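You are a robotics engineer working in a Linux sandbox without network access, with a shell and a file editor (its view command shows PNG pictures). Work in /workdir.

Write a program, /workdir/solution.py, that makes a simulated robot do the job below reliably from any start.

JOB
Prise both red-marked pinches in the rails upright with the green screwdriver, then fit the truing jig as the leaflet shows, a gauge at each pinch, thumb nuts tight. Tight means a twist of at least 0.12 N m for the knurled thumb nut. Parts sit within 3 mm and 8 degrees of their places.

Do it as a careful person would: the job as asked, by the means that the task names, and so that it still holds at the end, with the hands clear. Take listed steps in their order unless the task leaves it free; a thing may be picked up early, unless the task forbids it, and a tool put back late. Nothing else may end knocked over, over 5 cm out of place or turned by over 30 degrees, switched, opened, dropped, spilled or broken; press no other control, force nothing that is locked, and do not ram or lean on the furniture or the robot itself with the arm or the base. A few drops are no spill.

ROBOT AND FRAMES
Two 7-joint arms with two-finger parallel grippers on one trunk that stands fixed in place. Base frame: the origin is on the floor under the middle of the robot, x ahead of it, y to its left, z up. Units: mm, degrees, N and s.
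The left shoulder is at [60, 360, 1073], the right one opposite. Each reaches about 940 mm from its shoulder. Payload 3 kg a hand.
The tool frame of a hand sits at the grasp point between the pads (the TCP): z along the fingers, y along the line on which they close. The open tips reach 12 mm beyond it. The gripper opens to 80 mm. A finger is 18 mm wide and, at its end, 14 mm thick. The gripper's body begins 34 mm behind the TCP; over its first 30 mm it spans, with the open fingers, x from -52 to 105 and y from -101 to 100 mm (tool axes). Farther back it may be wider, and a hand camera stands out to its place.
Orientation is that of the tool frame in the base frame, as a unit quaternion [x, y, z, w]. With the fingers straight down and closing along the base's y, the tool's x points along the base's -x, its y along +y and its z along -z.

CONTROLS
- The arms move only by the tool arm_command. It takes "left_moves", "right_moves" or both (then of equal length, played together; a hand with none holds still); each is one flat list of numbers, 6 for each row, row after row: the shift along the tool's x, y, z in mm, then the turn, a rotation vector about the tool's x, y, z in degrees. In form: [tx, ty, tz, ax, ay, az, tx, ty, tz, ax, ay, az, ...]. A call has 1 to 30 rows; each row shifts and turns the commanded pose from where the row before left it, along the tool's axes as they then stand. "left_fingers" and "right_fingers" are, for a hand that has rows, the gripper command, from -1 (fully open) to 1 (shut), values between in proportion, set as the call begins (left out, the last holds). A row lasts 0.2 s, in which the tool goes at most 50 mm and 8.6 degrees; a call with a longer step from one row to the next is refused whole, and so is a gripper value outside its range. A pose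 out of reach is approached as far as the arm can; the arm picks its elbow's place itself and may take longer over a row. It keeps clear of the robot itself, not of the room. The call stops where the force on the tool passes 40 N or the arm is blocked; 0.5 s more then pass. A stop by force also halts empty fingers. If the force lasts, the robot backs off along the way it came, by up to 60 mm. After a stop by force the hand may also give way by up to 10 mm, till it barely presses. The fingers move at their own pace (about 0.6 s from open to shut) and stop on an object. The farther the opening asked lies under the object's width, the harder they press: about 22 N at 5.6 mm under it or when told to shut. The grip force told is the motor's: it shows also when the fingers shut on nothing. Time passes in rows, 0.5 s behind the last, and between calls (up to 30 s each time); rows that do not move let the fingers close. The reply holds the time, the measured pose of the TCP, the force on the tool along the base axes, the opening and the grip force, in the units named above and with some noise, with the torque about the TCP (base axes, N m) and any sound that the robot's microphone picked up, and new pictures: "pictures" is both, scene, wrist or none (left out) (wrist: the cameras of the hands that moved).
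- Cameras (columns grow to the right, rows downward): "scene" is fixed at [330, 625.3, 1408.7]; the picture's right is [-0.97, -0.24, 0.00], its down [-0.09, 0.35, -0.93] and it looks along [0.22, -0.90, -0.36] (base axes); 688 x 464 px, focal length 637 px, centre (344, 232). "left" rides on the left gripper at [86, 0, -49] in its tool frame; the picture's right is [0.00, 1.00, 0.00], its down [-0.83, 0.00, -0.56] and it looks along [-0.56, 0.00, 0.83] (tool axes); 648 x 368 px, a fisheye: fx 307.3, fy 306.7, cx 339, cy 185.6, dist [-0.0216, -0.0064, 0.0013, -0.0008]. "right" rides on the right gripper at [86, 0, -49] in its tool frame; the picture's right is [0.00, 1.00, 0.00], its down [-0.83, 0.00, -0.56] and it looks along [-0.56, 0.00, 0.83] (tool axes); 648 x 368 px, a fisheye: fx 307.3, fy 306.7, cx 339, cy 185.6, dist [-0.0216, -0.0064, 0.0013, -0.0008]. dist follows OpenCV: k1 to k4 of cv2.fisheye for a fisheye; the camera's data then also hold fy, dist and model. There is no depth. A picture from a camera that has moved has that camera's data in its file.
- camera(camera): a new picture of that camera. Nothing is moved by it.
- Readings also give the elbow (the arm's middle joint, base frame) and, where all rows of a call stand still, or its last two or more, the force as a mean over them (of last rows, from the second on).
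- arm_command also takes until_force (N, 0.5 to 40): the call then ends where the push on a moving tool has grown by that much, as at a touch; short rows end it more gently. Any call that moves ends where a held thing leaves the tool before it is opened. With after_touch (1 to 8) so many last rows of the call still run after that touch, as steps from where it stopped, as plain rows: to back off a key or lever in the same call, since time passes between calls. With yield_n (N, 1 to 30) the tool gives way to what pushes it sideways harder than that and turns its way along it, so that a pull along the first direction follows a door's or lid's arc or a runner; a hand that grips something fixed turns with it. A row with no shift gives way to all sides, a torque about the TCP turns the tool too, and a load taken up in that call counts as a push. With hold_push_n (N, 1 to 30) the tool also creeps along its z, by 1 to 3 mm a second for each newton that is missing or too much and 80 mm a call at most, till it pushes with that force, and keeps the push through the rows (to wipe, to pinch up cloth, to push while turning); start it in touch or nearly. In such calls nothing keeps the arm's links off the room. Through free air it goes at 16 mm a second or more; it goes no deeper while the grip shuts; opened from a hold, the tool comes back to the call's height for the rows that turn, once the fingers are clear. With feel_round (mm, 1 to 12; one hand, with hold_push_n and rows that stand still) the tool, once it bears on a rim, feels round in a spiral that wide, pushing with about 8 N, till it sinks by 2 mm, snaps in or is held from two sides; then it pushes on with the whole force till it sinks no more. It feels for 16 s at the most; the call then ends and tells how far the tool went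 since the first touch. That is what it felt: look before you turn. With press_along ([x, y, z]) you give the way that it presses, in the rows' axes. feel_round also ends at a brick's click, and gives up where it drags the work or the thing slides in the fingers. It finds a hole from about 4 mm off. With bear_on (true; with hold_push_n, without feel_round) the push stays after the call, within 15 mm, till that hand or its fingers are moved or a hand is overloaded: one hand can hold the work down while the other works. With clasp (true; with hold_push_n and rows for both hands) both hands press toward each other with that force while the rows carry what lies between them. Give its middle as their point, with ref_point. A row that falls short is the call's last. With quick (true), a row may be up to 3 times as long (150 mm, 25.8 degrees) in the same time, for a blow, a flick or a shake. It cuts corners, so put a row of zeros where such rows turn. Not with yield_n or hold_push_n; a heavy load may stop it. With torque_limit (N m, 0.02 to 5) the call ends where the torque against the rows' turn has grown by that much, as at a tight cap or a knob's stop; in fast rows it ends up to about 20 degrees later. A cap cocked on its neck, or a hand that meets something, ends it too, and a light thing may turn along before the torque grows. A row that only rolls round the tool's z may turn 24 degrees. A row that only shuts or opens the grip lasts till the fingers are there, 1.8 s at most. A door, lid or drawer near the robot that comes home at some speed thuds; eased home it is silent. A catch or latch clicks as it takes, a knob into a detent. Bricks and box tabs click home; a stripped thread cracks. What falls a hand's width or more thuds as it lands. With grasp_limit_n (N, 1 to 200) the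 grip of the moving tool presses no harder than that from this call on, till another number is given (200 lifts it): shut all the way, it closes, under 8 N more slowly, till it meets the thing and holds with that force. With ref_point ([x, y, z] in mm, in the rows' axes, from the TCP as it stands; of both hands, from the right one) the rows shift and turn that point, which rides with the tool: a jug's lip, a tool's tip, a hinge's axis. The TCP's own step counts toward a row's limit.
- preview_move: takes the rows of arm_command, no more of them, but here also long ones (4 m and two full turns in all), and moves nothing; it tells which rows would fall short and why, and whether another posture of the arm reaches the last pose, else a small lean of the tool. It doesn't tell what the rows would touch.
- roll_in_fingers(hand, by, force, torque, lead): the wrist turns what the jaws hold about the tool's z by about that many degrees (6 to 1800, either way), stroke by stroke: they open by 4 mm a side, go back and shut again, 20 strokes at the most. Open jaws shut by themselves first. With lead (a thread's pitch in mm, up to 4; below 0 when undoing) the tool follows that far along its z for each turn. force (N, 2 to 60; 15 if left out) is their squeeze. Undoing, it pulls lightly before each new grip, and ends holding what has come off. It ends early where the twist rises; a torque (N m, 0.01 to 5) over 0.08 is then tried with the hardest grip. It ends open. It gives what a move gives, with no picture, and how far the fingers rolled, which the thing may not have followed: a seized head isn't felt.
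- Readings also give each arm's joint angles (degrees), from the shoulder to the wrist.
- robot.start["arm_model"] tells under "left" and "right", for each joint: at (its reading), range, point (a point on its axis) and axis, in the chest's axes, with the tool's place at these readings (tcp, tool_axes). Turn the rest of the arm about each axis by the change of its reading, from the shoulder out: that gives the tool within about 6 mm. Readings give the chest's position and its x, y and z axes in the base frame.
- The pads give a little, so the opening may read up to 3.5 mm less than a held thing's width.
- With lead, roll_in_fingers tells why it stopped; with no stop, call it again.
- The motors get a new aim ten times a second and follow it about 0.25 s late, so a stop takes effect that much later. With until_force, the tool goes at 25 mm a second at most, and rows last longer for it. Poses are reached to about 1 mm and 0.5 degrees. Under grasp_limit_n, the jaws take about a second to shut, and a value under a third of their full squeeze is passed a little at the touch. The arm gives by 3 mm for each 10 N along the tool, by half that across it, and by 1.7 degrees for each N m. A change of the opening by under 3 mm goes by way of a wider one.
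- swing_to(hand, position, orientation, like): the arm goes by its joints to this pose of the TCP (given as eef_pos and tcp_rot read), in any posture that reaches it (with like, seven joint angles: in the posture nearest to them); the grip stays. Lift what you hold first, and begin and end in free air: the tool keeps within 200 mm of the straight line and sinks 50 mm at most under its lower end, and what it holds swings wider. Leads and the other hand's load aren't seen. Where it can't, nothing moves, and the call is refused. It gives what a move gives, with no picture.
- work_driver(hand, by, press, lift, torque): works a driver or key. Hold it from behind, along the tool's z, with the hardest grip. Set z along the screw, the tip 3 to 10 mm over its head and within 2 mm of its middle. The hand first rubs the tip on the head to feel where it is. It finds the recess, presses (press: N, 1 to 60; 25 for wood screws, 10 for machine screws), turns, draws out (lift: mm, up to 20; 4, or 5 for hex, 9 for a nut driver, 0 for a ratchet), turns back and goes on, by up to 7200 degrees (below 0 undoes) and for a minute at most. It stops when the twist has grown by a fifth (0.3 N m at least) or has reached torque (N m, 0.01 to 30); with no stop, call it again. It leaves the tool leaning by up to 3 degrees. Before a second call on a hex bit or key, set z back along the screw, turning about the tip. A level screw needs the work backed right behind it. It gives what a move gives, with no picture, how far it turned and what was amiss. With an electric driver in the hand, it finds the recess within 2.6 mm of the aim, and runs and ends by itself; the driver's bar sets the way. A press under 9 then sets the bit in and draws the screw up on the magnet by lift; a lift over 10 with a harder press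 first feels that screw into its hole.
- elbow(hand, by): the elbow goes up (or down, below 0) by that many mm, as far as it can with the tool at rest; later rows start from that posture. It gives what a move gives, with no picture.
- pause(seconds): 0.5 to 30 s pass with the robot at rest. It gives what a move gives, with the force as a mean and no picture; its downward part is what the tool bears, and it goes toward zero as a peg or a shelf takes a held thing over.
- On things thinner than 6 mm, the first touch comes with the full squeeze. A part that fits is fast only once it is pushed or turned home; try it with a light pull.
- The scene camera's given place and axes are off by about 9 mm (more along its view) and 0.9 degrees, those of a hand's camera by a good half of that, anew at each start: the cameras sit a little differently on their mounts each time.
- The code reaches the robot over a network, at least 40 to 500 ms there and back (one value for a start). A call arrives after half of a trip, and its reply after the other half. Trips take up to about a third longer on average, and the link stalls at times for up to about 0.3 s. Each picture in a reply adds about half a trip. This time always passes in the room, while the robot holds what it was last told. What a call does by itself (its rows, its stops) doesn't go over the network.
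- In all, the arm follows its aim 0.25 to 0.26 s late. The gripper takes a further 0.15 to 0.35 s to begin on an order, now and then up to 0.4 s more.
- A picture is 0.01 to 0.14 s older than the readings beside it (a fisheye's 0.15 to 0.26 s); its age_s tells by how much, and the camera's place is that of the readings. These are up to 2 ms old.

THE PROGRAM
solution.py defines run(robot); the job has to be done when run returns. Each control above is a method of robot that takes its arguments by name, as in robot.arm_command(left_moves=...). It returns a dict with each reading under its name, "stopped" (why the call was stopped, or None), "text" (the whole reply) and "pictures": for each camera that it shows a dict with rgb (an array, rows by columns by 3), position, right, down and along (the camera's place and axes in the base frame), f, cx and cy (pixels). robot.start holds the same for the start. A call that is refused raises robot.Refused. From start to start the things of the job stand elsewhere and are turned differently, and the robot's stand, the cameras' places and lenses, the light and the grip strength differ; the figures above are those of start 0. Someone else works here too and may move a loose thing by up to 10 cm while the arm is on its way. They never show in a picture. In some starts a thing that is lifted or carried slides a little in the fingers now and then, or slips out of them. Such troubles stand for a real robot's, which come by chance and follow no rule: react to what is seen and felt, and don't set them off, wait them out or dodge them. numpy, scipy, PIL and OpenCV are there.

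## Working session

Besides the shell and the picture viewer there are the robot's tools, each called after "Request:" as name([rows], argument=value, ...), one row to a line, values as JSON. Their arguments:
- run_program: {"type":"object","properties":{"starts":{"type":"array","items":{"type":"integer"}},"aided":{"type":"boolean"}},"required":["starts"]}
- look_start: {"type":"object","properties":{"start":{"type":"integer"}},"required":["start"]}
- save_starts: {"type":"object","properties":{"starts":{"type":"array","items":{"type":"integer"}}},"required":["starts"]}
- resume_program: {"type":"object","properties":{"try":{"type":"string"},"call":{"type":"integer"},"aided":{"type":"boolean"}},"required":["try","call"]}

Start 0 reads:
time_s: 0.0
left_eef_pos: [476.5, 90.7, 1287.3]
left_tcp_rot: [0.0, 1.0, 0.0, 0.0]
left_contact_force: [-0.6, 0.3, 0.1]
left_wrist_torque: [-0.02, 0.02, 0.0]
left_opening: 79.9
left_finger_force: 0.1
left_joint angles: [25.2, -10.0, 6.7, 97.9, 1.2, 92.0, 31.9]
left_elbow: [78.1, 337.6, 1399.8]
right_eef_pos: [417.8, -375.3, 1301.4]
right_tcp_rot: [0.0, 1.0, 0.0, 0.0]
right_contact_force: [0.4, 0.2, 0.1]
right_wrist_torque: [-0.01, -0.02, 0.0]
right_opening: 80.3
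right_finger_force: 0.2
right_joint angles: [5.5, -33.0, -5.2, 116.3, -2.9, 96.6, 0.8]
right_elbow: [-42.9, -374.9, 1384.4]
chest position: [0.1, -0.1, 1073.1]
chest axes: [[1.0, -0.0002, 0.0], [0.0002, 1.0, 0.0], [0.0, 0.0, 1.0]]
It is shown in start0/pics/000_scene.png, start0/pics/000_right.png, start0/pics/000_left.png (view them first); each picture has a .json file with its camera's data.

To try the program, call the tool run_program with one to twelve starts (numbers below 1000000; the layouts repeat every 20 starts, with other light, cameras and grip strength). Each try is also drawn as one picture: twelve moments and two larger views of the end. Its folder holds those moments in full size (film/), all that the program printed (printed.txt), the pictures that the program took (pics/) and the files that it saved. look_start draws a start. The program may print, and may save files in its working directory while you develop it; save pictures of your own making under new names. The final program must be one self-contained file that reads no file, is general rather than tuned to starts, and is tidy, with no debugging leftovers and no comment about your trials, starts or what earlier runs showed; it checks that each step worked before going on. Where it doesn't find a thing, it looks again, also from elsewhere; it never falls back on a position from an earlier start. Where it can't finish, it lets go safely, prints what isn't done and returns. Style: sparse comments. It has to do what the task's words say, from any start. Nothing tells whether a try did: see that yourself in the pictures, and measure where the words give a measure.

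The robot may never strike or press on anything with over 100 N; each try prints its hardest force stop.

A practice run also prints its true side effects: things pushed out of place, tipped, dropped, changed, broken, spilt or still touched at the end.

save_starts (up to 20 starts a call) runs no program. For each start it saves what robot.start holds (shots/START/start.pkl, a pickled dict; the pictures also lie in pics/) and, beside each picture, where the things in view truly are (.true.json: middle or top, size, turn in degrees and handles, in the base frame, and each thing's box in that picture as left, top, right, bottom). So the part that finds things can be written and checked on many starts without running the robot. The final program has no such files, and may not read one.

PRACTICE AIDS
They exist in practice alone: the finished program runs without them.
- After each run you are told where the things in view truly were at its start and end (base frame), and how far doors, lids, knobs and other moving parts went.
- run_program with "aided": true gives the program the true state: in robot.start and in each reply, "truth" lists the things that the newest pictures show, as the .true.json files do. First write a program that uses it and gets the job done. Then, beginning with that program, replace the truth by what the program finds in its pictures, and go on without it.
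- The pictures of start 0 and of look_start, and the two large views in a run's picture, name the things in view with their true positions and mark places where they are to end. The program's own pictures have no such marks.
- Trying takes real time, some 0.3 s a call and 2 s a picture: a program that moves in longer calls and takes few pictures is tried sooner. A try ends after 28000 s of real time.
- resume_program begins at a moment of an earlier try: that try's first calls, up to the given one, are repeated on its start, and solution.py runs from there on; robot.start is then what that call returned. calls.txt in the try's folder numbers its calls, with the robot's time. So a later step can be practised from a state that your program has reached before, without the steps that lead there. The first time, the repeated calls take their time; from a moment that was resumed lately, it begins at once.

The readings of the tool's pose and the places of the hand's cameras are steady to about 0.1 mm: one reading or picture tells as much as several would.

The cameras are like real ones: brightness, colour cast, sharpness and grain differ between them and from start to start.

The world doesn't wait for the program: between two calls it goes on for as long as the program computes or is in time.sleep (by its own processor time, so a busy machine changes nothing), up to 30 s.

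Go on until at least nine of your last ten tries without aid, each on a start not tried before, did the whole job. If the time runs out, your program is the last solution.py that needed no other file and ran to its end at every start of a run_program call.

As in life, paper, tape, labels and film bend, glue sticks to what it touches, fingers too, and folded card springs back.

```bash
cd /workdir; ls -laR . | head -50; cat start0/pics/*.json; nproc; free -g; python3 -c "import cv2, scipy, numpy; print(cv2.__version__, scipy.__version__, numpy.__version__)"
```

```text
.:
total 16
drwxr-xr-x  4 agent agent 4096 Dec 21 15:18 .
drwxr-xr-x 22 root  root  4096 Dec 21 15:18 ..
drwxr-xr-x  2 agent agent 4096 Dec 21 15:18 pics
drwxr-xr-x  3 agent agent 4096 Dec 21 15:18 start0

./pics:
total 8
drwxr-xr-x 2 agent agent 4096 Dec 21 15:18 .
drwxr-xr-x 4 agent agent 4096 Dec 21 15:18 ..

./start0:
total 12
drwxr-xr-x 3 agent agent 4096 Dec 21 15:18 .
drwxr-xr-x 4 agent agent 4096 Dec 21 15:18 ..
drwxr-xr-x 2 agent agent 4096 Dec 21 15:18 pics

./start0/pics:
total 1100
drwxr-xr-x 2 agent agent   4096 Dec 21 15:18 .
drwxr-xr-x 3 agent agent   4096 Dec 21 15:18 ..
-rw-r--r-- 1 agent agent    271 Jan  1  1970 000_left.json
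-rw-r--r-- 1 agent agent 330978 Jan  1  1970 000_left.png
-rw-r--r-- 1 agent agent    269 Jan  1  1970 000_right.json
-rw-r--r-- 1 agent agent 309669 Jan  1  1970 000_right.png
-rw-r--r-- 1 agent agent    196 Jan  1  1970 000_scene.json
-rw-r--r-- 1 agent agent 459262 Jan  1  1970 000_scene.png
{"position": [391.0, 90.6, 1337.2], "right": [-0.0003, 1.0, 0.0007], "down": [0.8266, -0.0001, 0.5629], "along": [0.5629, 0.0008, -0.8266], "f": 307.3, "cx": 339.0, "cy": 185.6, "fy": 306.7, "dist": [-0.0216, -0.0064, 0.0013, -0.0008], "model": "fisheye", "age_s": 0.259}{"position": [331.9, -375.4, 1350.7], "right": [-0.0008, 1.0, 0.0012], "down": [0.8267, 0.0, 0.5626], "along": [0.5626, 0.0014, -0.8267], "f": 307.3, "cx": 339.0, "cy": 185.6, "fy": 306.7, "dist": [-0.0216, -0.0064, 0.0013, -0.0008], "model": "fisheye", "age_s": 0.159}{"position": [330.0, 625.3, 1408.7], "right": [-0.9708, -0.2397, 0.0], "down": [-0.0869, 0.3519, -0.932], "along": [0.2234, -0.9048, -0.3625], "f": 637.4, "cx": 344.0, "cy": 232.0, "age_s": 0.072}2
               total        used        free      shared  buff/cache   available
Mem:               3           0           3           0           0           3
Swap:              0           0           0
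4.12.0 1.16.1 2.3.5
```

View /workdir/start0/pics/000_scene.png

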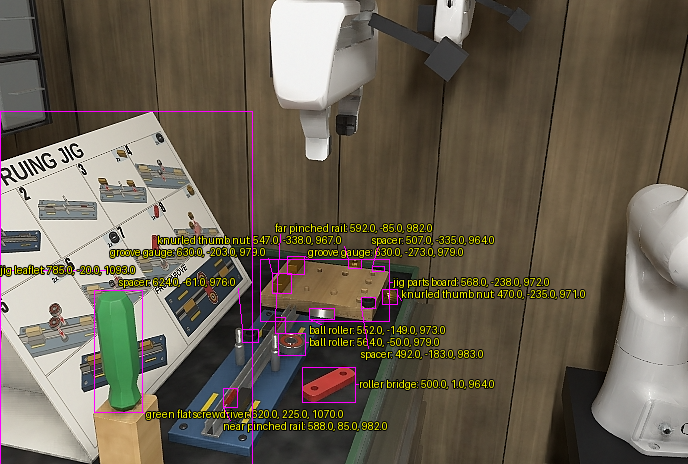

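View /workdir/start0/pics/000_left.png

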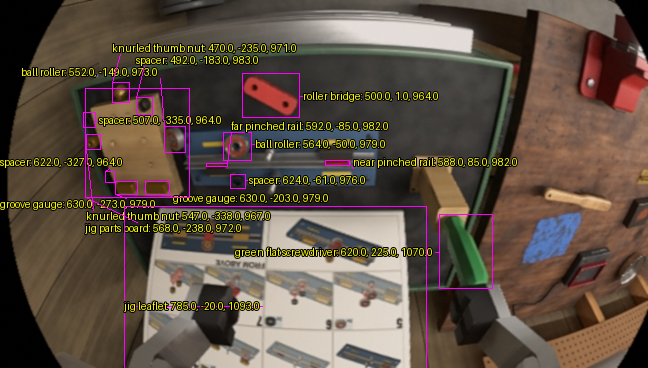

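View /workdir/start0/pics/000_right.png

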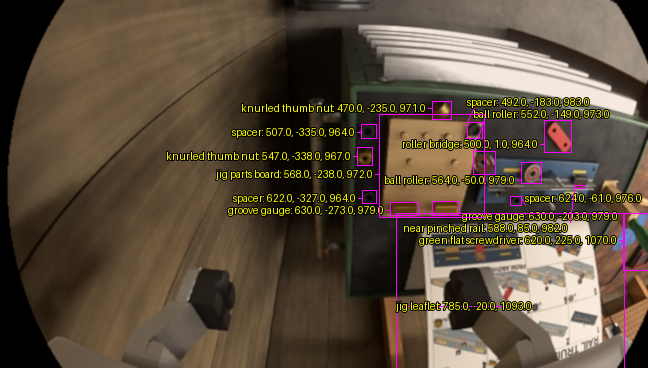

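Request:
save_starts(starts=[0,1,2,3,4,5,6,7,8,9,10,11,12,13,14,15,16,17,18,19])

```text
shots/0: start.pkl, pics/000_scene.true.json, pics/000_right.true.json, pics/000_left.true.json
shots/1: start.pkl, pics/000_scene.true.json, pics/000_right.true.json, pics/000_left.true.json
shots/2: start.pkl, pics/000_scene.true.json, pics/000_right.true.json, pics/000_left.true.json
shots/3: start.pkl, pics/000_scene.true.json, pics/000_right.true.json, pics/000_left.true.json
shots/4: start.pkl, pics/000_scene.true.json, pics/000_right.true.json, pics/000_left.true.json
shots/5: start.pkl, pics/000_scene.true.json, pics/000_right.true.json, pics/000_left.true.json
shots/6: start.pkl, pics/000_scene.true.json, pics/000_right.true.json, pics/000_left.true.json
shots/7: start.pkl, pics/000_scene.true.json, pics/000_right.true.json, pics/000_left.true.json
shots/8: start.pkl, pics/000_scene.true.json, pics/000_right.true.json, pics/000_left.true.json
shots/9: start.pkl, pics/000_scene.true.json, pics/000_right.true.json, pics/000_left.true.json
shots/10: start.pkl, pics/000_scene.true.json, pics/000_right.true.json, pics/000_left.true.json
shots/11: start.pkl, pics/000_scene.true.json, pics/000_right.true.json, pics/000_left.true.json
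shots/12: start.pkl, pics/000_scene.true.json, pics/000_right.true.json, pics/000_left.true.json
shots/13: start.pkl, pics/000_scene.true.json, pics/000_right.true.json, pics/000_left.true.json
shots/14: start.pkl, pics/000_scene.true.json, pics/000_right.true.json, pics/000_left.true.json
shots/15: start.pkl, pics/000_scene.true.json, pics/000_right.true.json, pics/000_left.true.json
shots/16: start.pkl, pics/000_scene.true.json, pics/000_right.true.json, pics/000_left.true.json
shots/17: start.pkl, pics/000_scene.true.json, pics/000_right.true.json, pics/000_left.true.json
shots/18: start.pkl, pics/000_scene.true.json, pics/000_right.true.json, pics/000_left.true.json
shots/19: start.pkl, pics/000_scene.true.json, pics/000_right.true.json, pics/000_left.true.json
```

Request:
look_start(start=1)

```text
time_s: 0.0
left_eef_pos: [469.7, 122.0, 1307.5]
left_tcp_rot: [0.0, 1.0, 0.0, 0.0]
left_contact_force: [-0.3, 0.0, 0.1]
left_wrist_torque: [-0.01, 0.03, -0.03]
left_opening: 79.9
left_finger_force: 0.0
left_joint angles: [19.7, -13.0, 8.8, 97.9, 2.0, 95.0, 28.4]
left_elbow: [63.1, 344.6, 1398.7]
right_eef_pos: [505.7, -462.6, 1318.7]
right_tcp_rot: [0.0, 1.0, 0.0, 0.0]
right_contact_force: [0.1, 0.1, -0.9]
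right_wrist_torque: [0.02, -0.01, -0.01]
right_opening: 80.2
right_finger_force: 0.0
right_joint angles: [-10.2, -15.1, -2.2, 98.5, -0.6, 96.6, -12.4]
right_elbow: [57.0, -363.1, 1401.9]
chest position: [-0.2, -0.2, 1073.1]
chest axes: [[1.0, -0.0002, 0.0], [0.0002, 1.0, 0.0], [0.0, 0.0, 1.0]]
pictures: runs/002_start1/pics/000_scene.png, runs/002_start1/pics/000_right.png, runs/002_start1/pics/000_left.png
```

```bash
cd /workdir; ls -R shots/0 runs; cat shots/0/pics/000_scene.true.json; echo; cat shots/0/pics/000_left.true.json; python3 -c "
import pickle
d=pickle.load(open('shots/0/start.pkl','rb'))
for k,v in d.items():
    if k!='pictures': print(k,v)
print({k:{kk:(vv if kk!='rgb' else vv.shape) for kk,vv in v.items()} for k,v in d['pictures'].items()})
"
```

```text
runs:
002_start1

runs/002_start1:
pics

runs/002_start1/pics:
000_left.json
000_left.png
000_right.json
000_right.png
000_scene.json
000_scene.png

shots/0:
pics
start.pkl

shots/0/pics:
000_left.json
000_left.png
000_left.true.json
000_right.json
000_right.png
000_right.true.json
000_scene.json
000_scene.png
000_scene.true.json
{"time_s": 0.0, "things": [{"name": "groove gauge", "centre": [630.0, -203.0, 979.0], "size": [40.0, 16.0, 27.0], "yaw": -90.0, "tilt": 0, "foot_top_z": [966.0, 993.0], "box": [272, 273, 291, 293]}, {"name": "groove gauge", "centre": [630.0, -273.0, 979.0], "size": [40.0, 16.0, 27.0], "yaw": -90.0, "tilt": 0, "foot_top_z": [966.0, 993.0], "box": [287, 256, 304, 274]}, {"name": "spacer", "centre": [507.0, -335.0, 964.0], "size": [20.0, 20.0, 8.0], "yaw": -8.0, "tilt": 0, "foot_top_z": [960.0, 968.0], "box": [372, 266, 384, 271]}, {"name": "spacer", "centre": [622.0, -327.0, 964.0], "size": [20.0, 20.0, 8.0], "yaw": -18.0, "tilt": 0, "foot_top_z": [960.0, 968.0]}, {"name": "ball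 roller", "centre": [564.0, -50.0, 979.0], "size": [35.0, 35.0, 11.0], "yaw": -6.0, "tilt": 5, "foot_top_z": [972.0, 986.0], "box": [278, 333, 305, 355]}, {"name": "ball roller", "centre": [552.0, -149.0, 973.0], "size": [35.0, 35.0, 11.0], "yaw": -148.0, "tilt": 29, "foot_top_z": [957.0, 990.0], "box": [309, 308, 334, 319]}, {"name": "spacer", "centre": [624.0, -61.0, 976.0], "size": [20.0, 20.0, 8.0], "yaw": -53.0, "tilt": 0, "foot_top_z": [972.0, 980.0], "box": [242, 329, 258, 342]}, {"name": "spacer", "centre": [492.0, -183.0, 983.0], "size": [20.0, 20.0, 8.0], "yaw": 177.0, "tilt": 0, "foot_top_z": [979.0, 987.0], "box": [361, 297, 375, 308]}, {"name": "roller bridge", "centre": [500.0, 1.0, 964.0], "size": [24.0, 72.0, 9.0], "yaw": 147.0, "tilt": 0, "foot_top_z": [960.0, 969.0], "box": [302, 367, 355, 402]}, {"name": "knurled thumb nut", "centre": [470.0, -235.0, 971.0], "size": [22.0, 22.0, 15.0], "yaw": -50.0, "tilt": 90, "foot_top_z": [955.0, 986.0], "box": [382, 289, 397, 304]}, {"name": "knurled thumb nut", "centre": [547.0, -338.0, 967.0], "size": [22.0, 22.0, 15.0], "yaw": -14.0, "tilt": 0, "foot_top_z": [960.0, 975.0], "box": [348, 259, 361, 268]}, {"name": "green flat screwdriver", "centre": [620.0, 225.0, 1070.0], "size": [205.0, 28.0, 28.0], "yaw": 47.0, "tilt": 90, "foot_top_z": [968.0, 1173.0], "box": [94, 290, 142, 412]}, {"name": "near pinched rail", "centre": [588.0, 85.0, 982.0], "moves": "turns", "axis": [0.0, 1.0, 0.0], "pivot": [586.0, 85.0, 975.0], "now": 18.0, "shut_open": [-2.0, 24.0], "box": [223, 388, 237, 407]}, {"name": "far pinched rail", "centre": [592.0, -85.0, 982.0], "moves": "turns", "axis": [0.0, -1.0, 0.0], "pivot": [594.0, -85.0, 975.0], "now": 18.0, "shut_open": [-2.0, 24.0], "box": [275, 317, 285, 333]}, {"name": "jig parts board",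 "centre": [568.0, -238.0, 972.0], "size": [136.0, 170.0, 25.0], "yaw": -90.0, "tilt": 0, "foot_top_z": [960.0, 985.0], "box": [260, 259, 389, 321]}, {"name": "jig leaflet", "centre": [785.0, -20.0, 1093.0], "size": [420.0, 193.0, 265.0], "yaw": -90.0, "tilt": 0, "foot_top_z": [960.0, 1225.0], "box": [0, 111, 252, 464]}]}
{"time_s": 0.0, "things": [{"name": "groove gauge", "centre": [630.0, -203.0, 979.0], "size": [40.0, 16.0, 27.0], "yaw": -90.0, "tilt": 0, "foot_top_z": [966.0, 993.0], "box": [145, 181, 169, 194]}, {"name": "groove gauge", "centre": [630.0, -273.0, 979.0], "size": [40.0, 16.0, 27.0], "yaw": -90.0, "tilt": 0, "foot_top_z": [966.0, 993.0], "box": [115, 181, 137, 194]}, {"name": "spacer", "centre": [507.0, -335.0, 964.0], "size": [20.0, 20.0, 8.0], "yaw": -8.0, "tilt": 0, "foot_top_z": [960.0, 968.0], "box": [83, 112, 95, 127]}, {"name": "spacer", "centre": [622.0, -327.0, 964.0], "size": [20.0, 20.0, 8.0], "yaw": -18.0, "tilt": 0, "foot_top_z": [960.0, 968.0], "box": [105, 171, 114, 182]}, {"name": "ball roller", "centre": [564.0, -50.0, 979.0], "size": [35.0, 35.0, 11.0], "yaw": -6.0, "tilt": 5, "foot_top_z": [972.0, 986.0], "box": [223, 132, 251, 160]}, {"name": "ball roller", "centre": [552.0, -149.0, 973.0], "size": [35.0, 35.0, 11.0], "yaw": -148.0, "tilt": 29, "foot_top_z": [957.0, 990.0], "box": [164, 126, 185, 152]}, {"name": "spacer", "centre": [624.0, -61.0, 976.0], "size": [20.0, 20.0, 8.0], "yaw": -53.0, "tilt": 0, "foot_top_z": [972.0, 980.0], "box": [230, 174, 245, 188]}, {"name": "spacer", "centre": [492.0, -183.0, 983.0], "size": [20.0, 20.0, 8.0], "yaw": 177.0, "tilt": 0, "foot_top_z": [979.0, 987.0], "box": [136, 97, 152, 114]}, {"name": "roller bridge", "centre": [500.0, 1.0, 964.0], "size": [24.0, 72.0, 9.0], "yaw": 147.0, "tilt": 0,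 "foot_top_z": [960.0, 969.0], "box": [242, 73, 299, 117]}, {"name": "knurled thumb nut", "centre": [470.0, -235.0, 971.0], "size": [22.0, 22.0, 15.0], "yaw": -50.0, "tilt": 90, "foot_top_z": [955.0, 986.0], "box": [112, 82, 129, 102]}, {"name": "knurled thumb nut", "centre": [547.0, -338.0, 967.0], "size": [22.0, 22.0, 15.0], "yaw": -14.0, "tilt": 0, "foot_top_z": [960.0, 975.0], "box": [86, 134, 100, 149]}, {"name": "green flat screwdriver", "centre": [620.0, 225.0, 1070.0], "size": [205.0, 28.0, 28.0], "yaw": 47.0, "tilt": 90, "foot_top_z": [968.0, 1173.0], "box": [439, 214, 492, 288]}, {"name": "near pinched rail", "centre": [588.0, 85.0, 982.0], "moves": "turns", "axis": [0.0, 1.0, 0.0], "pivot": [586.0, 85.0, 975.0], "now": 18.0, "shut_open": [-2.0, 24.0], "box": [325, 160, 349, 165]}, {"name": "far pinched rail", "centre": [592.0, -85.0, 982.0], "moves": "turns", "axis": [0.0, -1.0, 0.0], "pivot": [594.0, -85.0, 975.0], "now": 18.0, "shut_open": [-2.0, 24.0], "box": [206, 163, 227, 166]}, {"name": "jig parts board", "centre": [568.0, -238.0, 972.0], "size": [136.0, 170.0, 25.0], "yaw": -90.0, "tilt": 0, "foot_top_z": [960.0, 985.0], "box": [85, 88, 189, 197]}, {"name": "jig leaflet", "centre": [785.0, -20.0, 1093.0], "size": [420.0, 193.0, 265.0], "yaw": -90.0, "tilt": 0, "foot_top_z": [960.0, 1225.0], "box": [124, 206, 426, 403]}]}stopped None
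text time_s: 0.0
left_eef_pos: [476.5, 90.7, 1287.3]
left_tcp_rot: [0.0, 1.0, 0.0, 0.0]
left_contact_force: [-0.6, 0.3, 0.1]
left_wrist_torque: [-0.02, 0.02, 0.0]
left_opening: 79.9
left_finger_force: 0.1
left_joint angles: [25.2, -10.0, 6.7, 97.9, 1.2, 92.0, 31.9]
left_elbow: [78.1, 337.6, 1399.8]
right_eef_pos: [417.8, -375.3, 1301.4]
right_tcp_rot: [0.0, 1.0, 0.0, 0.0]
right_contact_force: [0.4, 0.2, 0.1]
right_wrist_torque: [-0.01, -0.02, 0.0]
right_opening: 80.3
right_finger_force: 0.2
right_joint angles: [5.5, -33.0, -5.2, 116.3, -2.9, 96.6, 0.8]
right_elbow: [-42.9, -374.9, 1384.4]
chest position: [0.1, -0.1, 1073.1]
chest axes: [[1.0, -0.0002, 0.0], [0.0002, 1.0, 0.0], [0.0, 0.0, 1.0]]
time_s 0.0
left_eef_pos [476.5, 90.7, 1287.3]
left_tcp_rot [0.0, 1.0, 0.0, 0.0]
left_contact_force [-0.6, 0.3, 0.1]
left_wrist_torque [-0.02, 0.02, 0.0]
left_opening 79.9
left_finger_force 0.1
left_joint angles [25.2, -10.0, 6.7, 97.9, 1.2, 92.0, 31.9]
left_elbow [78.1, 337.6, 1399.8]
right_eef_pos [417.8, -375.3, 1301.4]
right_tcp_rot [0.0, 1.0, 0.0, 0.0]
right_contact_force [0.4, 0.2, 0.1]
right_wrist_torque [-0.01, -0.02, 0.0]
right_opening 80.3
right_finger_force 0.2
right_joint angles [5.5, -33.0, -5.2, 116.3, -2.9, 96.6, 0.8]
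right_elbow [-42.9, -374.9, 1384.4]
chest position [0.1, -0.1, 1073.1]
chest axes [[1.0, -0.0002, 0.0], [0.0002, 1.0, 0.0], [0.0, 0.0, 1.0]]
arm_model {'left': {'at': [25.21, -9.97, 6.75, 97.89, 1.17, 92.01, 31.89], 'range': [[-164.0, 164.0], [-99.0, 99.0], [-164.0, 164.0], [6.0, 174.0], [-164.0, 164.0], [-33.0, 179.0], [-209.0, 119.0]], 'point': [[60.0, 360.0, 0.0], [60.0, 360.0, 0.0], [10.5, 383.3, 311.2], [79.4, 340.2, 325.4], [401.8, 137.5, 421.3], [401.8, 137.5, 421.3], [476.5, 91.0, 314.3]], 'axis': [[0.0, 0.0, -1.0], [0.426, 0.9047, 0.0], [0.1567, -0.0738, -0.9849], [0.5277, 0.8492, 0.0203], [-0.8484, 0.5281, -0.0351], [0.5285, 0.849, 0.0], [-0.0001, 0.0001, 1.0]], 'slides': [False, False, False, False, False, False, False], 'tcp': [476.5, 90.9, 214.3], 'tool_axes': [[-1.0, 0.0003, -0.0001], [0.0003, 1.0, -0.0001], [0.0001, -0.0001, -1.0]]}, 'right': {'at': [5.5, -33.02, -5.24, 116.34, -2.87, 96.58, 0.78], 'range': [[-164.0, 164.0], [-99.0, 99.0], [-164.0, 164.0], [6.0, 174.0], [-164.0, 164.0], [-33.0, 179.0], [-209.0, 119.0]], 'point': [[60.0, -360.0, 0.0], [60.0, -360.0, 0.0], [-111.4, -376.5, 264.9], [-42.1, -377.4, 309.7], [329.9, -376.5, 435.5], [329.9, -376.5, 435.5], [417.9, -375.3, 328.5]], 'axis': [[0.0, 0.0, 1.0], [-0.0959, 0.9954, 0.0], [-0.5425, -0.0523, 0.8384], [-0.0192, 0.9986, 0.0498], [0.9933, 0.0134, 0.1144], [-0.0135, 0.9999, 0.0001], [-0.0002, 0.0001, -1.0]], 'slides': [False, False, False, False, False, False, False], 'tcp': [417.9, -375.3, 228.5], 'tool_axes': [[-1.0, 0.0002, 0.0002], [0.0002, 1.0, 0.0001], [-0.0002, 0.0001, -1.0]]}}
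{'scene': {'position': array([ 330. ,  625.3, 1408.7]), 'right': array([-0.9708, -0.2397,  0.    ]), 'down': array([-0.0869,  0.3519, -0.932 ]), 'along': array([ 0.2234, -0.9048, -0.3625]), 'f': 637.4, 'cx': 344.0, 'cy': 232.0, 'age_s': 0.072, 'rgb': (464, 688, 3)}, 'right': {'position': array([ 331.9, -375.4, 1350.7]), 'right': array([-8.0e-04,  1.0e+00,  1.2e-03]), 'down': array([0.8267, 0.    , 0.5626]), 'along': array([ 0.5626,  0.0014, -0.8267]), 'f': 307.3, 'cx': 339.0, 'cy': 185.6, 'fy': 306.7, 'dist': array([-0.0216, -0.0064,  0.0013, -0.0008]), 'model': 'fisheye', 'age_s': 0.159, 'rgb': (368, 648, 3)}, 'left': {'position': array([ 391. ,   90.6, 1337.2]), 'right': array([-3.e-04,  1.e+00,  7.e-04]), 'down': array([ 8.266e-01, -1.000e-04,  5.629e-01]), 'along': array([ 5.629e-01,  8.000e-04, -8.266e-01]), 'f': 307.3, 'cx': 339.0, 'cy': 185.6, 'fy': 306.7, 'dist': array([-0.0216, -0.0064,  0.0013, -0.0008]), 'model': 'fisheye', 'age_s': 0.259, 'rgb': (368, 648, 3)}}
```

View /workdir/runs/002_start1/pics/000_scene.png

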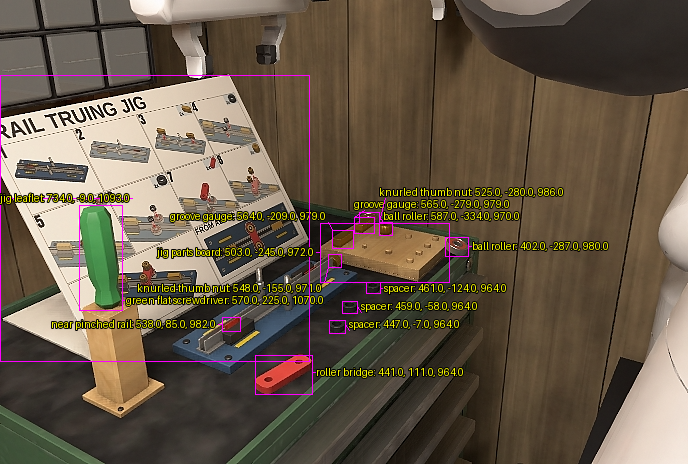

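View /workdir/runs/002_start1/pics/000_left.png

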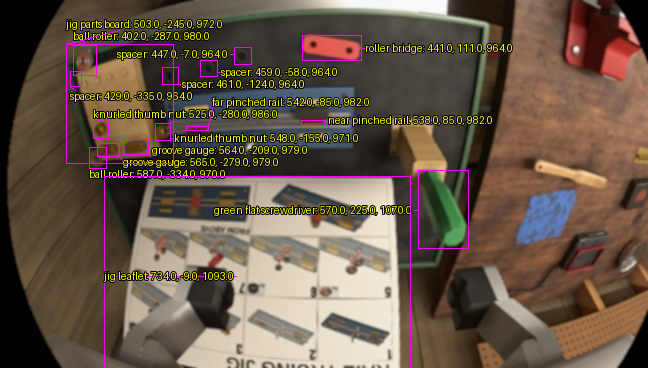

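```bash
cd /workdir; cat > truth_tab.py <<'E'
import json,pickle,glob
for s in range(20):
    th={}
    for c in ('scene','left','right'):
        for t in json.load(open(f'shots/{s}/pics/000_{c}.true.json'))['things']:
            th[(t['name'],tuple(t['centre']))]=t
    d=pickle.load(open(f'shots/{s}/start.pkl','rb'))
    print('---',s,d['left_eef_pos'],d['right_eef_pos'],d['chest position'],d['pictures']['scene']['position'])
    for k,t in sorted(th.items()):
        print('  ',t['name'][:14].ljust(14),[int(x) for x in t['centre']],t.get('yaw',''),t.get('tilt',''),t.get('pivot',''),t.get('axis',''),t.get('now',''))
E
python3 truth_tab.py
```

```text
--- 0 [476.5, 90.7, 1287.3] [417.8, -375.3, 1301.4] [0.1, -0.1, 1073.1] [ 330.   625.3 1408.7]
   ball roller    [552, -149, 973] -148.0 29   
   ball roller    [564, -50, 979] -6.0 5   
   far pinched ra [592, -85, 982]   [594.0, -85.0, 975.0] [0.0, -1.0, 0.0] 18.0
   green flat scr [620, 225, 1070] 47.0 90   
   groove gauge   [630, -273, 979] -90.0 0   
   groove gauge   [630, -203, 979] -90.0 0   
   jig leaflet    [785, -20, 1093] -90.0 0   
   jig parts boar [568, -238, 972] -90.0 0   
   knurled thumb  [470, -235, 971] -50.0 90   
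   knurled thumb  [547, -338, 967] -14.0 0   
   near pinched r [588, 85, 982]   [586.0, 85.0, 975.0] [0.0, 1.0, 0.0] 18.0
   roller bridge  [500, 1, 964] 147.0 0   
   spacer         [492, -183, 983] 177.0 0   
   spacer         [507, -335, 964] -8.0 0   
   spacer         [622, -327, 964] -18.0 0   
   spacer         [624, -61, 976] -53.0 0   
--- 1 [469.7, 122.0, 1307.5] [505.7, -462.6, 1318.7] [-0.2, -0.2, 1073.1] [  68.4  572.6 1376.6]
   ball roller    [402, -287, 980] -96.0 18   
   ball roller    [587, -334, 970] 27.0 17   
   far pinched ra [542, -85, 982]   [544.0, -85.0, 975.0] [0.0, -1.0, 0.0] 18.0
   green flat scr [570, 225, 1070] 47.0 90   
   groove gauge   [564, -209, 979] -89.0 0   
   groove gauge   [565, -279, 979] -89.0 0   
   jig leaflet    [734, -9, 1093] -91.0 0   
   jig parts boar [503, -245, 972] -89.0 0   
   knurled thumb  [525, -280, 986] -89.0 0   
   knurled thumb  [548, -155, 971] -171.0 90   
   near pinched r [538, 85, 982]   [536.0, 85.0, 975.0] [0.0, 1.0, 0.0] 18.0
   roller bridge  [441, 111, 964] 169.0 0   
   spacer         [429, -335, 964] 109.0 180   
   spacer         [447, -7, 964] -162.0 0   
   spacer         [459, -58, 964] -67.0 180   
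   spacer         [461, -124, 964] 109.0 0   
--- 2 [483.7, 34.6, 1330.0] [431.3, -377.8, 1325.9] [-0.0, 0.1, 1073.0] [ 295.6  546.4 1462. ]
   ball roller    [502, -66, 965] 26.0 0   
   ball roller    [621, -30, 977] -61.0 0   
   far pinched ra [592, -185, 982]   [594.0, -185.0, 975.0] [0.0, -1.0, 0.0] 18.0
   green flat scr [620, 125, 1070] 47.0 90   
   groove gauge   [617, -326, 979] -89.0 0   
   groove gauge   [690, -422, 973] -43.0 0   
   jig leaflet    [784, -132, 1093] -91.0 0   
   jig parts boar [556, -362, 972] -89.0 0   
   knurled thumb  [562, -357, 986] 34.0 0   
   knurled thumb  [578, -397, 986] -89.0 0   
   near pinched r [588, -15, 982]   [586.0, -15.0, 975.0] [0.0, 1.0, 0.0] 18.0
   roller bridge  [507, 29, 964] -121.0 0   
   spacer         [461, -226, 964] -110.0 0   
   spacer         [509, -164, 964] 108.0 0   
   spacer         [598, -439, 964] -25.0 0   
   spacer         [654, -128, 964] 114.0 0   
--- 3 [557.7, 146.1, 1255.9] [549.5, -324.4, 1292.6] [0.2, 0.1, 1073.1] [  52.3  754.5 1327.7]
   ball roller    [375, 103, 965] 26.0 0   
   ball roller    [467, 39, 979] -94.0 5   
   bottom left sm [921, 135, 1240]    [-1.0, 0.0, 0.0] 0.0
   green flat scr [470, 225, 1070] 47.0 90   
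   groove gauge   [463, -324, 973] -14.0 0   
   groove gauge   [480, -203, 979] -90.0 0   
   jig leaflet    [635, -20, 1093] -90.0 0   
   jig parts boar [418, -238, 972] -90.0 0   
   knurled thumb  [376, -144, 967] 117.0 0   
   knurled thumb  [403, -319, 967] -151.0 0   
   near pinched r [438, 85, 982]   [436.0, 85.0, 975.0] [0.0, 1.0, 0.0] 18.0
   roller bridge  [405, 244, 964] 5.0 0   
   spacer         [315, 142, 964] 31.0 0   
   spacer         [323, -314, 964] 146.0 0   
   spacer         [339, 23, 964] -169.0 0   
   spacer         [514, -199, 964] -94.0 0   
--- 4 [471.0, 117.1, 1276.9] [492.2, -281.7, 1306.6] [0.1, -0.0, 1072.9] [ 175.7  705.5 1393.4]
   ball roller    [426, 125, 965] -116.0 0   
   ball roller    [448, -14, 965] 51.0 0   
   far pinched ra [542, -85, 982]   [544.0, -85.0, 975.0] [0.0, -1.0, 0.0] 18.0
   green flat scr [570, 225, 1070] 47.0 90   
   groove gauge   [564, -209, 979] -89.0 0   
   groove gauge   [565, -279, 979] -89.0 0   
   jig leaflet    [732, -29, 1093] -91.0 0   
   jig parts boar [503, -245, 972] -89.0 0   
   knurled thumb  [525, -280, 986] -89.0 0   
   knurled thumb  [566, -135, 979] -166.0 0   
   near pinched r [538, 85, 982]   [536.0, 85.0, 975.0] [0.0, 1.0, 0.0] 18.0
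   roller bridge  [463, 219, 964] 161.0 0   
   spacer         [415, -117, 964] 116.0 0   
   spacer         [475, -96, 964] -53.0 0   
   spacer         [580, -322, 964] 76.0 180   
   spacer         [667, -292, 964] -103.0 0   
--- 5 [519.2, 86.0, 1305.1] [449.2, -380.1, 1308.4] [-0.2, -0.0, 1073.0] [ 133.1  653.3 1448.6]
   ball roller    [455, -319, 972] -164.0 26   
   ball roller    [472, -123, 965] 17.0 0   
   far pinched ra [592, -85, 982]   [594.0, -85.0, 975.0] [0.0, -1.0, 0.0] 18.0
   green flat scr [620, 225, 1070] 47.0 90   
   groove gauge   [630, -203, 979] -90.0 0   
   groove gauge   [686, -328, 973] -111.0 0   
   jig leaflet    [785, -20, 1093] -90.0 0   
   jig parts boar [568, -238, 972] -90.0 0   
   knurled thumb  [570, -174, 986] -53.0 0   
   knurled thumb  [590, -341, 967] -52.0 0   
   near pinched r [588, 85, 982]   [586.0, 85.0, 975.0] [0.0, 1.0, 0.0] 18.0
   roller bridge  [519, 237, 964] 100.0 0   
   spacer         [461, -183, 964] 93.0 0   
   spacer         [544, -337, 964] -18.0 0   
   spacer         [671, -85, 964] 141.0 180   
   spacer         [708, -267, 964] 18.0 0   
--- 6 [555.4, 70.4, 1268.4] [556.8, -418.1, 1240.2] [0.2, 0.1, 1072.9] [-183.9  953.8 1422.3]
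   ball roller    [499, -41, 972] 117.0 23   
   ball roller    [500, -100, 972] -109.0 23   
   far pinched ra [442, -85, 982]   [444.0, -85.0, 975.0] [0.0, -1.0, 0.0] 18.0
   green flat scr [470, 225, 1070] 47.0 90   
   groove gauge   [480, -203, 979] -90.0 0   
   groove gauge   [591, -302, 973] 89.0 0   
   jig leaflet    [635, -20, 1093] -90.0 0   
   jig parts boar [418, -238, 972] -90.0 0   
   knurled thumb  [440, -203, 986] -90.0 0   
   knurled thumb  [531, -337, 967] 27.0 0   
   near pinched r [438, 85, 982]   [436.0, 85.0, 975.0] [0.0, 1.0, 0.0] 18.0
   roller bridge  [377, 227, 964] -54.0 0   
   spacer         [348, -342, 964] 159.0 0   
   spacer         [368, 156, 964] 143.0 0   
   spacer         [380, -141, 964] 103.0 0   
   spacer         [523, -263, 964] 90.0 0   
--- 7 [567.6, 107.0, 1296.1] [567.4, -335.2, 1316.9] [-0.2, 0.0, 1073.1] [ 155.  -134.1 1972. ]
   ball roller    [419, -26, 965] -163.0 0   
   ball roller    [612, -343, 965] -3.0 0   
   far pinched ra [492, -135, 982]   [494.0, -135.0, 975.0] [0.0, -1.0, 0.0] 18.0
   green flat scr [520, 175, 1070] 47.0 90   
   groove gauge   [515, -347, 979] -93.0 0   
   groove gauge   [562, -190, 973] 108.0 0   
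   jig leaflet    [685, -70, 1093] -90.0 0   
   jig parts boar [454, -309, 972] -93.0 0   
   knurled thumb  [413, -340, 986] -46.0 0   
   knurled thumb  [431, -132, 971] -89.0 90   
   near pinched r [488, 35, 982]   [486.0, 35.0, 975.0] [0.0, 1.0, 0.0] 18.0
   roller bridge  [416, 184, 964] 6.0 0   
   spacer         [365, -382, 964] -72.0 0   
   spacer         [378, -76, 964] 31.0 0   
   spacer         [402, -223, 964] 25.0 0   
   spacer         [512, 35, 976] -48.0 0   
--- 8 [469.3, 123.3, 1306.5] [510.4, -292.2, 1261.3] [0.2, -0.0, 1073.1] [ 190.9  769.4 1285.6]
   ball roller    [458, 41, 965] -56.0 0   
   ball roller    [603, -143, 965] 172.0 0   
   green flat scr [570, 225, 1070] 47.0 90   
   groove gauge   [580, -273, 979] -90.0 0   
   groove gauge   [616, -216, 973] 95.0 0   
   jig leaflet    [735, -20, 1093] -90.0 0   
   jig parts boar [518, -238, 972] -90.0 0   
   knurled thumb  [502, -297, 986] 176.0 0   
   knurled thumb  [521, -119, 981] 85.0 9   
   near pinched r [538, 85, 982]   [536.0, 85.0, 975.0] [0.0, 1.0, 0.0] 18.0
   roller bridge  [424, 205, 964] -31.0 0   
   spacer         [408, -106, 964] 61.0 0   
   spacer         [509, 13, 976] -80.0 0   
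   spacer         [566, -26, 976] -114.0 0   
   spacer         [645, -280, 964] 27.0 0   
--- 9 [473.1, 107.7, 1273.3] [572.0, -353.4, 1225.5] [0.0, -0.1, 1073.1] [  22.4  545.2 1388.6]
   ball roller    [423, 52, 965] 61.0 0   
   ball roller    [430, -93, 965] -87.0 0   
   far pinched ra [542, -85, 982]   [544.0, -85.0, 975.0] [0.0, -1.0, 0.0] 18.0
   green flat scr [570, 225, 1070] 47.0 90   
   groove gauge   [580, -203, 979] -90.0 0   
   groove gauge   [735, -276, 973] -166.0 0   
   jig leaflet    [735, -20, 1093] -90.0 0   
   jig parts boar [518, -238, 972] -90.0 0   
   knurled thumb  [517, -157, 967] 31.0 0   
   knurled thumb  [554, -326, 967] 97.0 0   
   near pinched r [538, 85, 982]   [536.0, 85.0, 975.0] [0.0, 1.0, 0.0] 18.0
   roller bridge  [459, 104, 964] 105.0 0   
   spacer         [417, -157, 964] -126.0 0   
   spacer         [510, 46, 976] 84.0 0   
   spacer         [603, -156, 964] -164.0 180   
   spacer         [613, -76, 964] -24.0 0   
--- 10 [473.8, 104.8, 1301.9] [569.8, -375.9, 1225.6] [-0.1, -0.0, 1073.0] [ 168.7  627.1 1267.9]
   ball roller    [471, -110, 965] -28.0 0   
   ball roller    [597, -86, 972] 9.0 26   
   far pinched ra [542, -85, 982]   [544.0, -85.0, 975.0] [0.0, -1.0, 0.0] 18.0
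   green flat scr [570, 225, 1070] 47.0 90   
   groove gauge   [586, -276, 979] -93.0 0   
   groove gauge   [590, -206, 979] -93.0 0   
   jig leaflet    [735, -20, 1093] -90.0 0   
   jig parts boar [526, -238, 972] -93.0 0   
   knurled thumb  [517, -232, 986] -135.0 0   
   knurled thumb  [550, -319, 967] -106.0 0   
   near pinched r [538, 85, 982]   [536.0, 85.0, 975.0] [0.0, 1.0, 0.0] 18.0
   roller bridge  [445, -11, 964] -170.0 0   
   spacer         [429, -205, 964] -55.0 0   
   spacer         [565, -27, 976] -92.0 0   
   spacer         [610, -332, 964] 19.0 180   
   spacer         [653, -266, 964] -11.0 0   
--- 11 [478.0, 82.8, 1328.9] [503.7, -472.3, 1326.5] [-0.1, -0.1, 1072.9] [  19.2  836.1 1459.1]
   ball roller    [430, 12, 965] 9.0 0   
   ball roller    [654, -350, 965] 155.0 0   
   green flat scr [570, 175, 1070] 47.0 90   
   groove gauge   [580, -323, 979] -90.0 0   
   groove gauge   [580, -253, 979] -90.0 0   
   jig leaflet    [735, -70, 1093] -90.0 0   
   jig parts boar [518, -288, 972] -90.0 0   
   knurled thumb  [424, -236, 971] 96.0 90   
   knurled thumb  [469, -383, 971] 1.0 90   
   near pinched r [538, 35, 982]   [536.0, 35.0, 975.0] [0.0, 1.0, 0.0] 18.0
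   roller bridge  [453, 63, 964] 122.0 0   
   spacer         [422, -195, 964] -66.0 0   
   spacer         [506, -152, 976] -139.0 0   
   spacer         [509, 23, 976] -165.0 0   
   spacer         [571, -142, 976] -102.0 0   
--- 12 [484.7, 24.1, 1310.9] [393.6, -358.4, 1314.5] [-0.0, -0.2, 1073.0] [ 183.6  635.9 1395.7]
   ball roller    [411, -225, 977] 92.0 90   
   ball roller    [478, -75, 965] 42.0 0   
   far pinched ra [542, -85, 982]   [544.0, -85.0, 975.0] [0.0, -1.0, 0.0] 18.0
   green flat scr [570, 225, 1070] 47.0 90   
   groove gauge   [570, -195, 979] -91.0 0   
   groove gauge   [654, -270, 973] 104.0 0   
   jig leaflet    [735, -20, 1093] -90.0 0   
   jig parts boar [507, -229, 972] -91.0 0   
   knurled thumb  [523, -149, 977] 166.0 23   
   knurled thumb  [550, -342, 972] 169.0 34   
   near pinched r [538, 85, 982]   [536.0, 85.0, 975.0] [0.0, 1.0, 0.0] 18.0
   roller bridge  [434, 65, 964] -13.0 0   
   spacer         [413, -120, 964] -161.0 0   
   spacer         [473, -280, 983] -16.0 0   
   spacer         [584, -332, 964] -72.0 180   
   spacer         [658, -329, 964] -160.0 0   
--- 13 [410.7, -6.3, 1326.7] [427.3, -340.1, 1241.7] [0.2, 0.0, 1073.0] [ 249.9  609.5 1375.6]
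   ball roller    [580, -80, 977] -159.0 0   
   ball roller    [624, -370, 965] 74.0 0   
   far pinched ra [542, -185, 982]   [544.0, -185.0, 975.0] [0.0, -1.0, 0.0] 18.0
   green flat scr [570, 125, 1070] 47.0 90   
   groove gauge   [580, -373, 979] -90.0 0   
   groove gauge   [606, -227, 973] -81.0 0   
   jig leaflet    [735, -120, 1093] -90.0 0   
   jig parts boar [518, -338, 972] -90.0 0   
   knurled thumb  [478, -372, 986] 116.0 0   
   knurled thumb  [516, -255, 967] 144.0 0   
   near pinched r [538, -15, 982]   [536.0, -15.0, 975.0] [0.0, 1.0, 0.0] 18.0
   roller bridge  [487, 97, 964] -4.0 0   
   spacer         [409, -68, 964] -56.0 0   
   spacer         [450, -82, 964] -177.0 0   
   spacer         [465, -424, 964] 14.0 0   
   spacer         [520, -203, 978] -7.0 9   
--- 14 [479.7, 73.0, 1289.8] [519.7, -297.0, 1305.5] [0.0, 0.2, 1073.1] [  23.1  990.3 1330.6]
   ball roller    [365, -221, 970] -18.0 18   
   ball roller    [374, -113, 965] -16.0 0   
   far pinched ra [492, -85, 982]   [494.0, -85.0, 975.0] [0.0, -1.0, 0.0] 18.0
   green flat scr [520, 225, 1070] 47.0 90   
   groove gauge   [562, -326, 973] -56.0 0   
   groove gauge   [566, -154, 968] 125.0 90   
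   jig leaflet    [685, -20, 1093] -90.0 0   
   jig parts boar [468, -238, 972] -90.0 0   
   knurled thumb  [450, -174, 986] -73.0 0   
   knurled thumb  [502, -335, 967] -25.0 0   
   near pinched r [488, 85, 982]   [486.0, 85.0, 975.0] [0.0, 1.0, 0.0] 18.0
   roller bridge  [373, 121, 964] 6.0 0   
   spacer         [459, -92, 976] 165.0 0   
   spacer         [507, 15, 978] -108.0 11   
   spacer         [564, -13, 964] 92.0 0   
   spacer         [602, -275, 964] -69.0 0   
--- 15 [555.0, 73.0, 1243.5] [458.4, -445.5, 1222.8] [0.0, -0.2, 1072.9] [ 113.   628.9 1323. ]
   ball roller    [366, -79, 965] -170.0 0   
   ball roller    [428, -183, 971] 41.0 21   
   far pinched ra [492, -135, 982]   [494.0, -135.0, 975.0] [0.0, -1.0, 0.0] 18.0
   green flat scr [520, 175, 1070] 47.0 90   
   groove gauge   [554, -185, 973] 52.0 0   
   groove gauge   [644, -315, 973] -24.0 0   
   jig leaflet    [685, -70, 1093] -90.0 0   
   jig parts boar [459, -297, 972] -96.0 0   
   knurled thumb  [439, -296, 986] 156.0 0   
   knurled thumb  [477, -334, 986] -96.0 0   
   near pinched r [488, 35, 982]   [486.0, 35.0, 975.0] [0.0, 1.0, 0.0] 18.0
   roller bridge  [430, 163, 964] 19.0 0   
   spacer         [367, -148, 964] 159.0 0   
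   spacer         [388, -24, 964] -155.0 0   
   spacer         [423, -132, 964] -85.0 0   
   spacer         [568, -311, 964] -178.0 0   
--- 16 [615.9, 187.9, 1239.4] [558.7, -415.7, 1285.3] [-0.1, -0.2, 1072.9] [  56.   665.9 1356.2]
   ball roller    [436, -105, 965] -113.0 0   
   ball roller    [581, -133, 977] -168.0 0   
   far pinched ra [542, -85, 982]   [544.0, -85.0, 975.0] [0.0, -1.0, 0.0] 18.0
   green flat scr [570, 225, 1070] 47.0 90   
   groove gauge   [580, -203, 979] -90.0 0   
   groove gauge   [634, -321, 973] -121.0 0   
   jig leaflet    [737, -36, 1093] -90.0 0   
   jig parts boar [518, -238, 972] -90.0 0   
   knurled thumb  [547, -246, 986] -97.0 0   
   knurled thumb  [564, -328, 967] -133.0 0   
   near pinched r [538, 85, 982]   [536.0, 85.0, 975.0] [0.0, 1.0, 0.0] 18.0
   roller bridge  [476, 284, 964] -77.0 0   
   spacer         [415, -206, 964] -69.0 0   
   spacer         [523, -153, 964] -166.0 0   
   spacer         [563, 64, 976] 156.0 0   
   spacer         [599, -264, 983] 87.0 0   
--- 17 [477.5, 86.2, 1279.8] [438.1, -354.4, 1319.6] [-0.0, 0.0, 1073.0] [ 169.1  647.7 1415.7]
   ball roller    [359, -331, 965] 124.0 0   
   ball roller    [387, -84, 974] 117.0 31   
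   far pinched ra [442, -85, 982]   [444.0, -85.0, 975.0] [0.0, -1.0, 0.0] 18.0
   green flat scr [470, 225, 1070] 47.0 90   
   groove gauge   [543, -312, 973] -73.0 0   
   groove gauge   [600, -271, 973] -4.0 0   
   jig leaflet    [635, -20, 1093] -90.0 0   
   jig parts boar [418, -238, 972] -90.0 0   
   knurled thumb  [462, -333, 967] -61.0 0   
   knurled thumb  [471, -125, 979] 38.0 0   
   near pinched r [438, 85, 982]   [436.0, 85.0, 975.0] [0.0, 1.0, 0.0] 18.0
   roller bridge  [381, 172, 964] -83.0 0   
   spacer         [355, 65, 964] -122.0 0   
   spacer         [458, 43, 978] -108.0 10   
   spacer         [459, -16, 978] -124.0 9   
   spacer         [486, -258, 983] 155.0 0   
--- 18 [538.5, 112.6, 1314.7] [426.7, -294.5, 1304.6] [-0.0, -0.1, 1073.0] [  87.   662.4 1425.6]
   ball roller    [356, 68, 965] -116.0 0   
   ball roller    [440, -384, 965] -59.0 0   
   far pinched ra [442, -135, 982]   [444.0, -135.0, 975.0] [0.0, -1.0, 0.0] 18.0
   green flat scr [470, 175, 1070] 47.0 90   
   groove gauge   [496, -194, 973] 70.0 0   
   groove gauge   [524, -379, 973] -22.0 0   
   jig leaflet    [635, -70, 1093] -90.0 0   
   jig parts boar [418, -288, 972] -90.0 0   
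   knurled thumb  [399, -298, 986] -168.0 0   
   knurled thumb  [440, -323, 986] -90.0 0   
   near pinched r [438, 35, 982]   [436.0, 35.0, 975.0] [0.0, 1.0, 0.0] 18.0
   roller bridge  [388, 216, 964] 27.0 0   
   spacer         [321, -187, 964] 50.0 0   
   spacer         [410, -111, 976] 26.0 0   
   spacer         [527, -284, 969] -93.0 90   
   spacer         [580, -328, 964] 25.0 0   
--- 19 [484.8, 21.9, 1317.9] [424.7, -368.8, 1329.5] [0.0, 0.0, 1073.1] [  97.   634.9 1286.2]
   ball roller    [385, -118, 965] 54.0 0   
   ball roller    [481, -196, 978] -171.0 114   
   green flat scr [520, 175, 1070] 47.0 90   
   groove gauge   [530, -382, 973] -67.0 0   
   groove gauge   [530, -253, 979] -90.0 0   
   jig leaflet    [687, -56, 1093] -90.0 0   
   jig parts boar [468, -288, 972] -90.0 0   
   knurled thumb  [366, -344, 967] 13.0 180   
   knurled thumb  [447, -299, 986] 9.0 0   
   near pinched r [488, 35, 982]   [486.0, 35.0, 975.0] [0.0, 1.0, 0.0] 18.0
   roller bridge  [409, 157, 964] 8.0 0   
   spacer         [425, -112, 964] 154.0 180   
   spacer         [465, -71, 976] -134.0 0   
   spacer         [564, -240, 964] 76.0 0   
   spacer         [596, -338, 964] 27.0 0   
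```

```bash
cd /workdir; mkdir -p v; python3 -c "
import cv2,numpy as np,pickle
for k in range(2):
    ims=[]
    for s in range(k*10,k*10+10):
        d=pickle.load(open(f'shots/{s}/start.pkl','rb'))
        im=d['pictures']['scene']['rgb'][:,:,::-1].copy()
        cv2.putText(im,str(s),(10,30),0,1,(0,255,255),2)
        ims.append(im)
    ims+= [ims[0]*0]*2
    cv2.imwrite(f'v/sheet{k}.png',np.vstack([np.hstack(ims[i:i+3]) for i in range(0,12,3)]))
"
```

```text
(no output)
```

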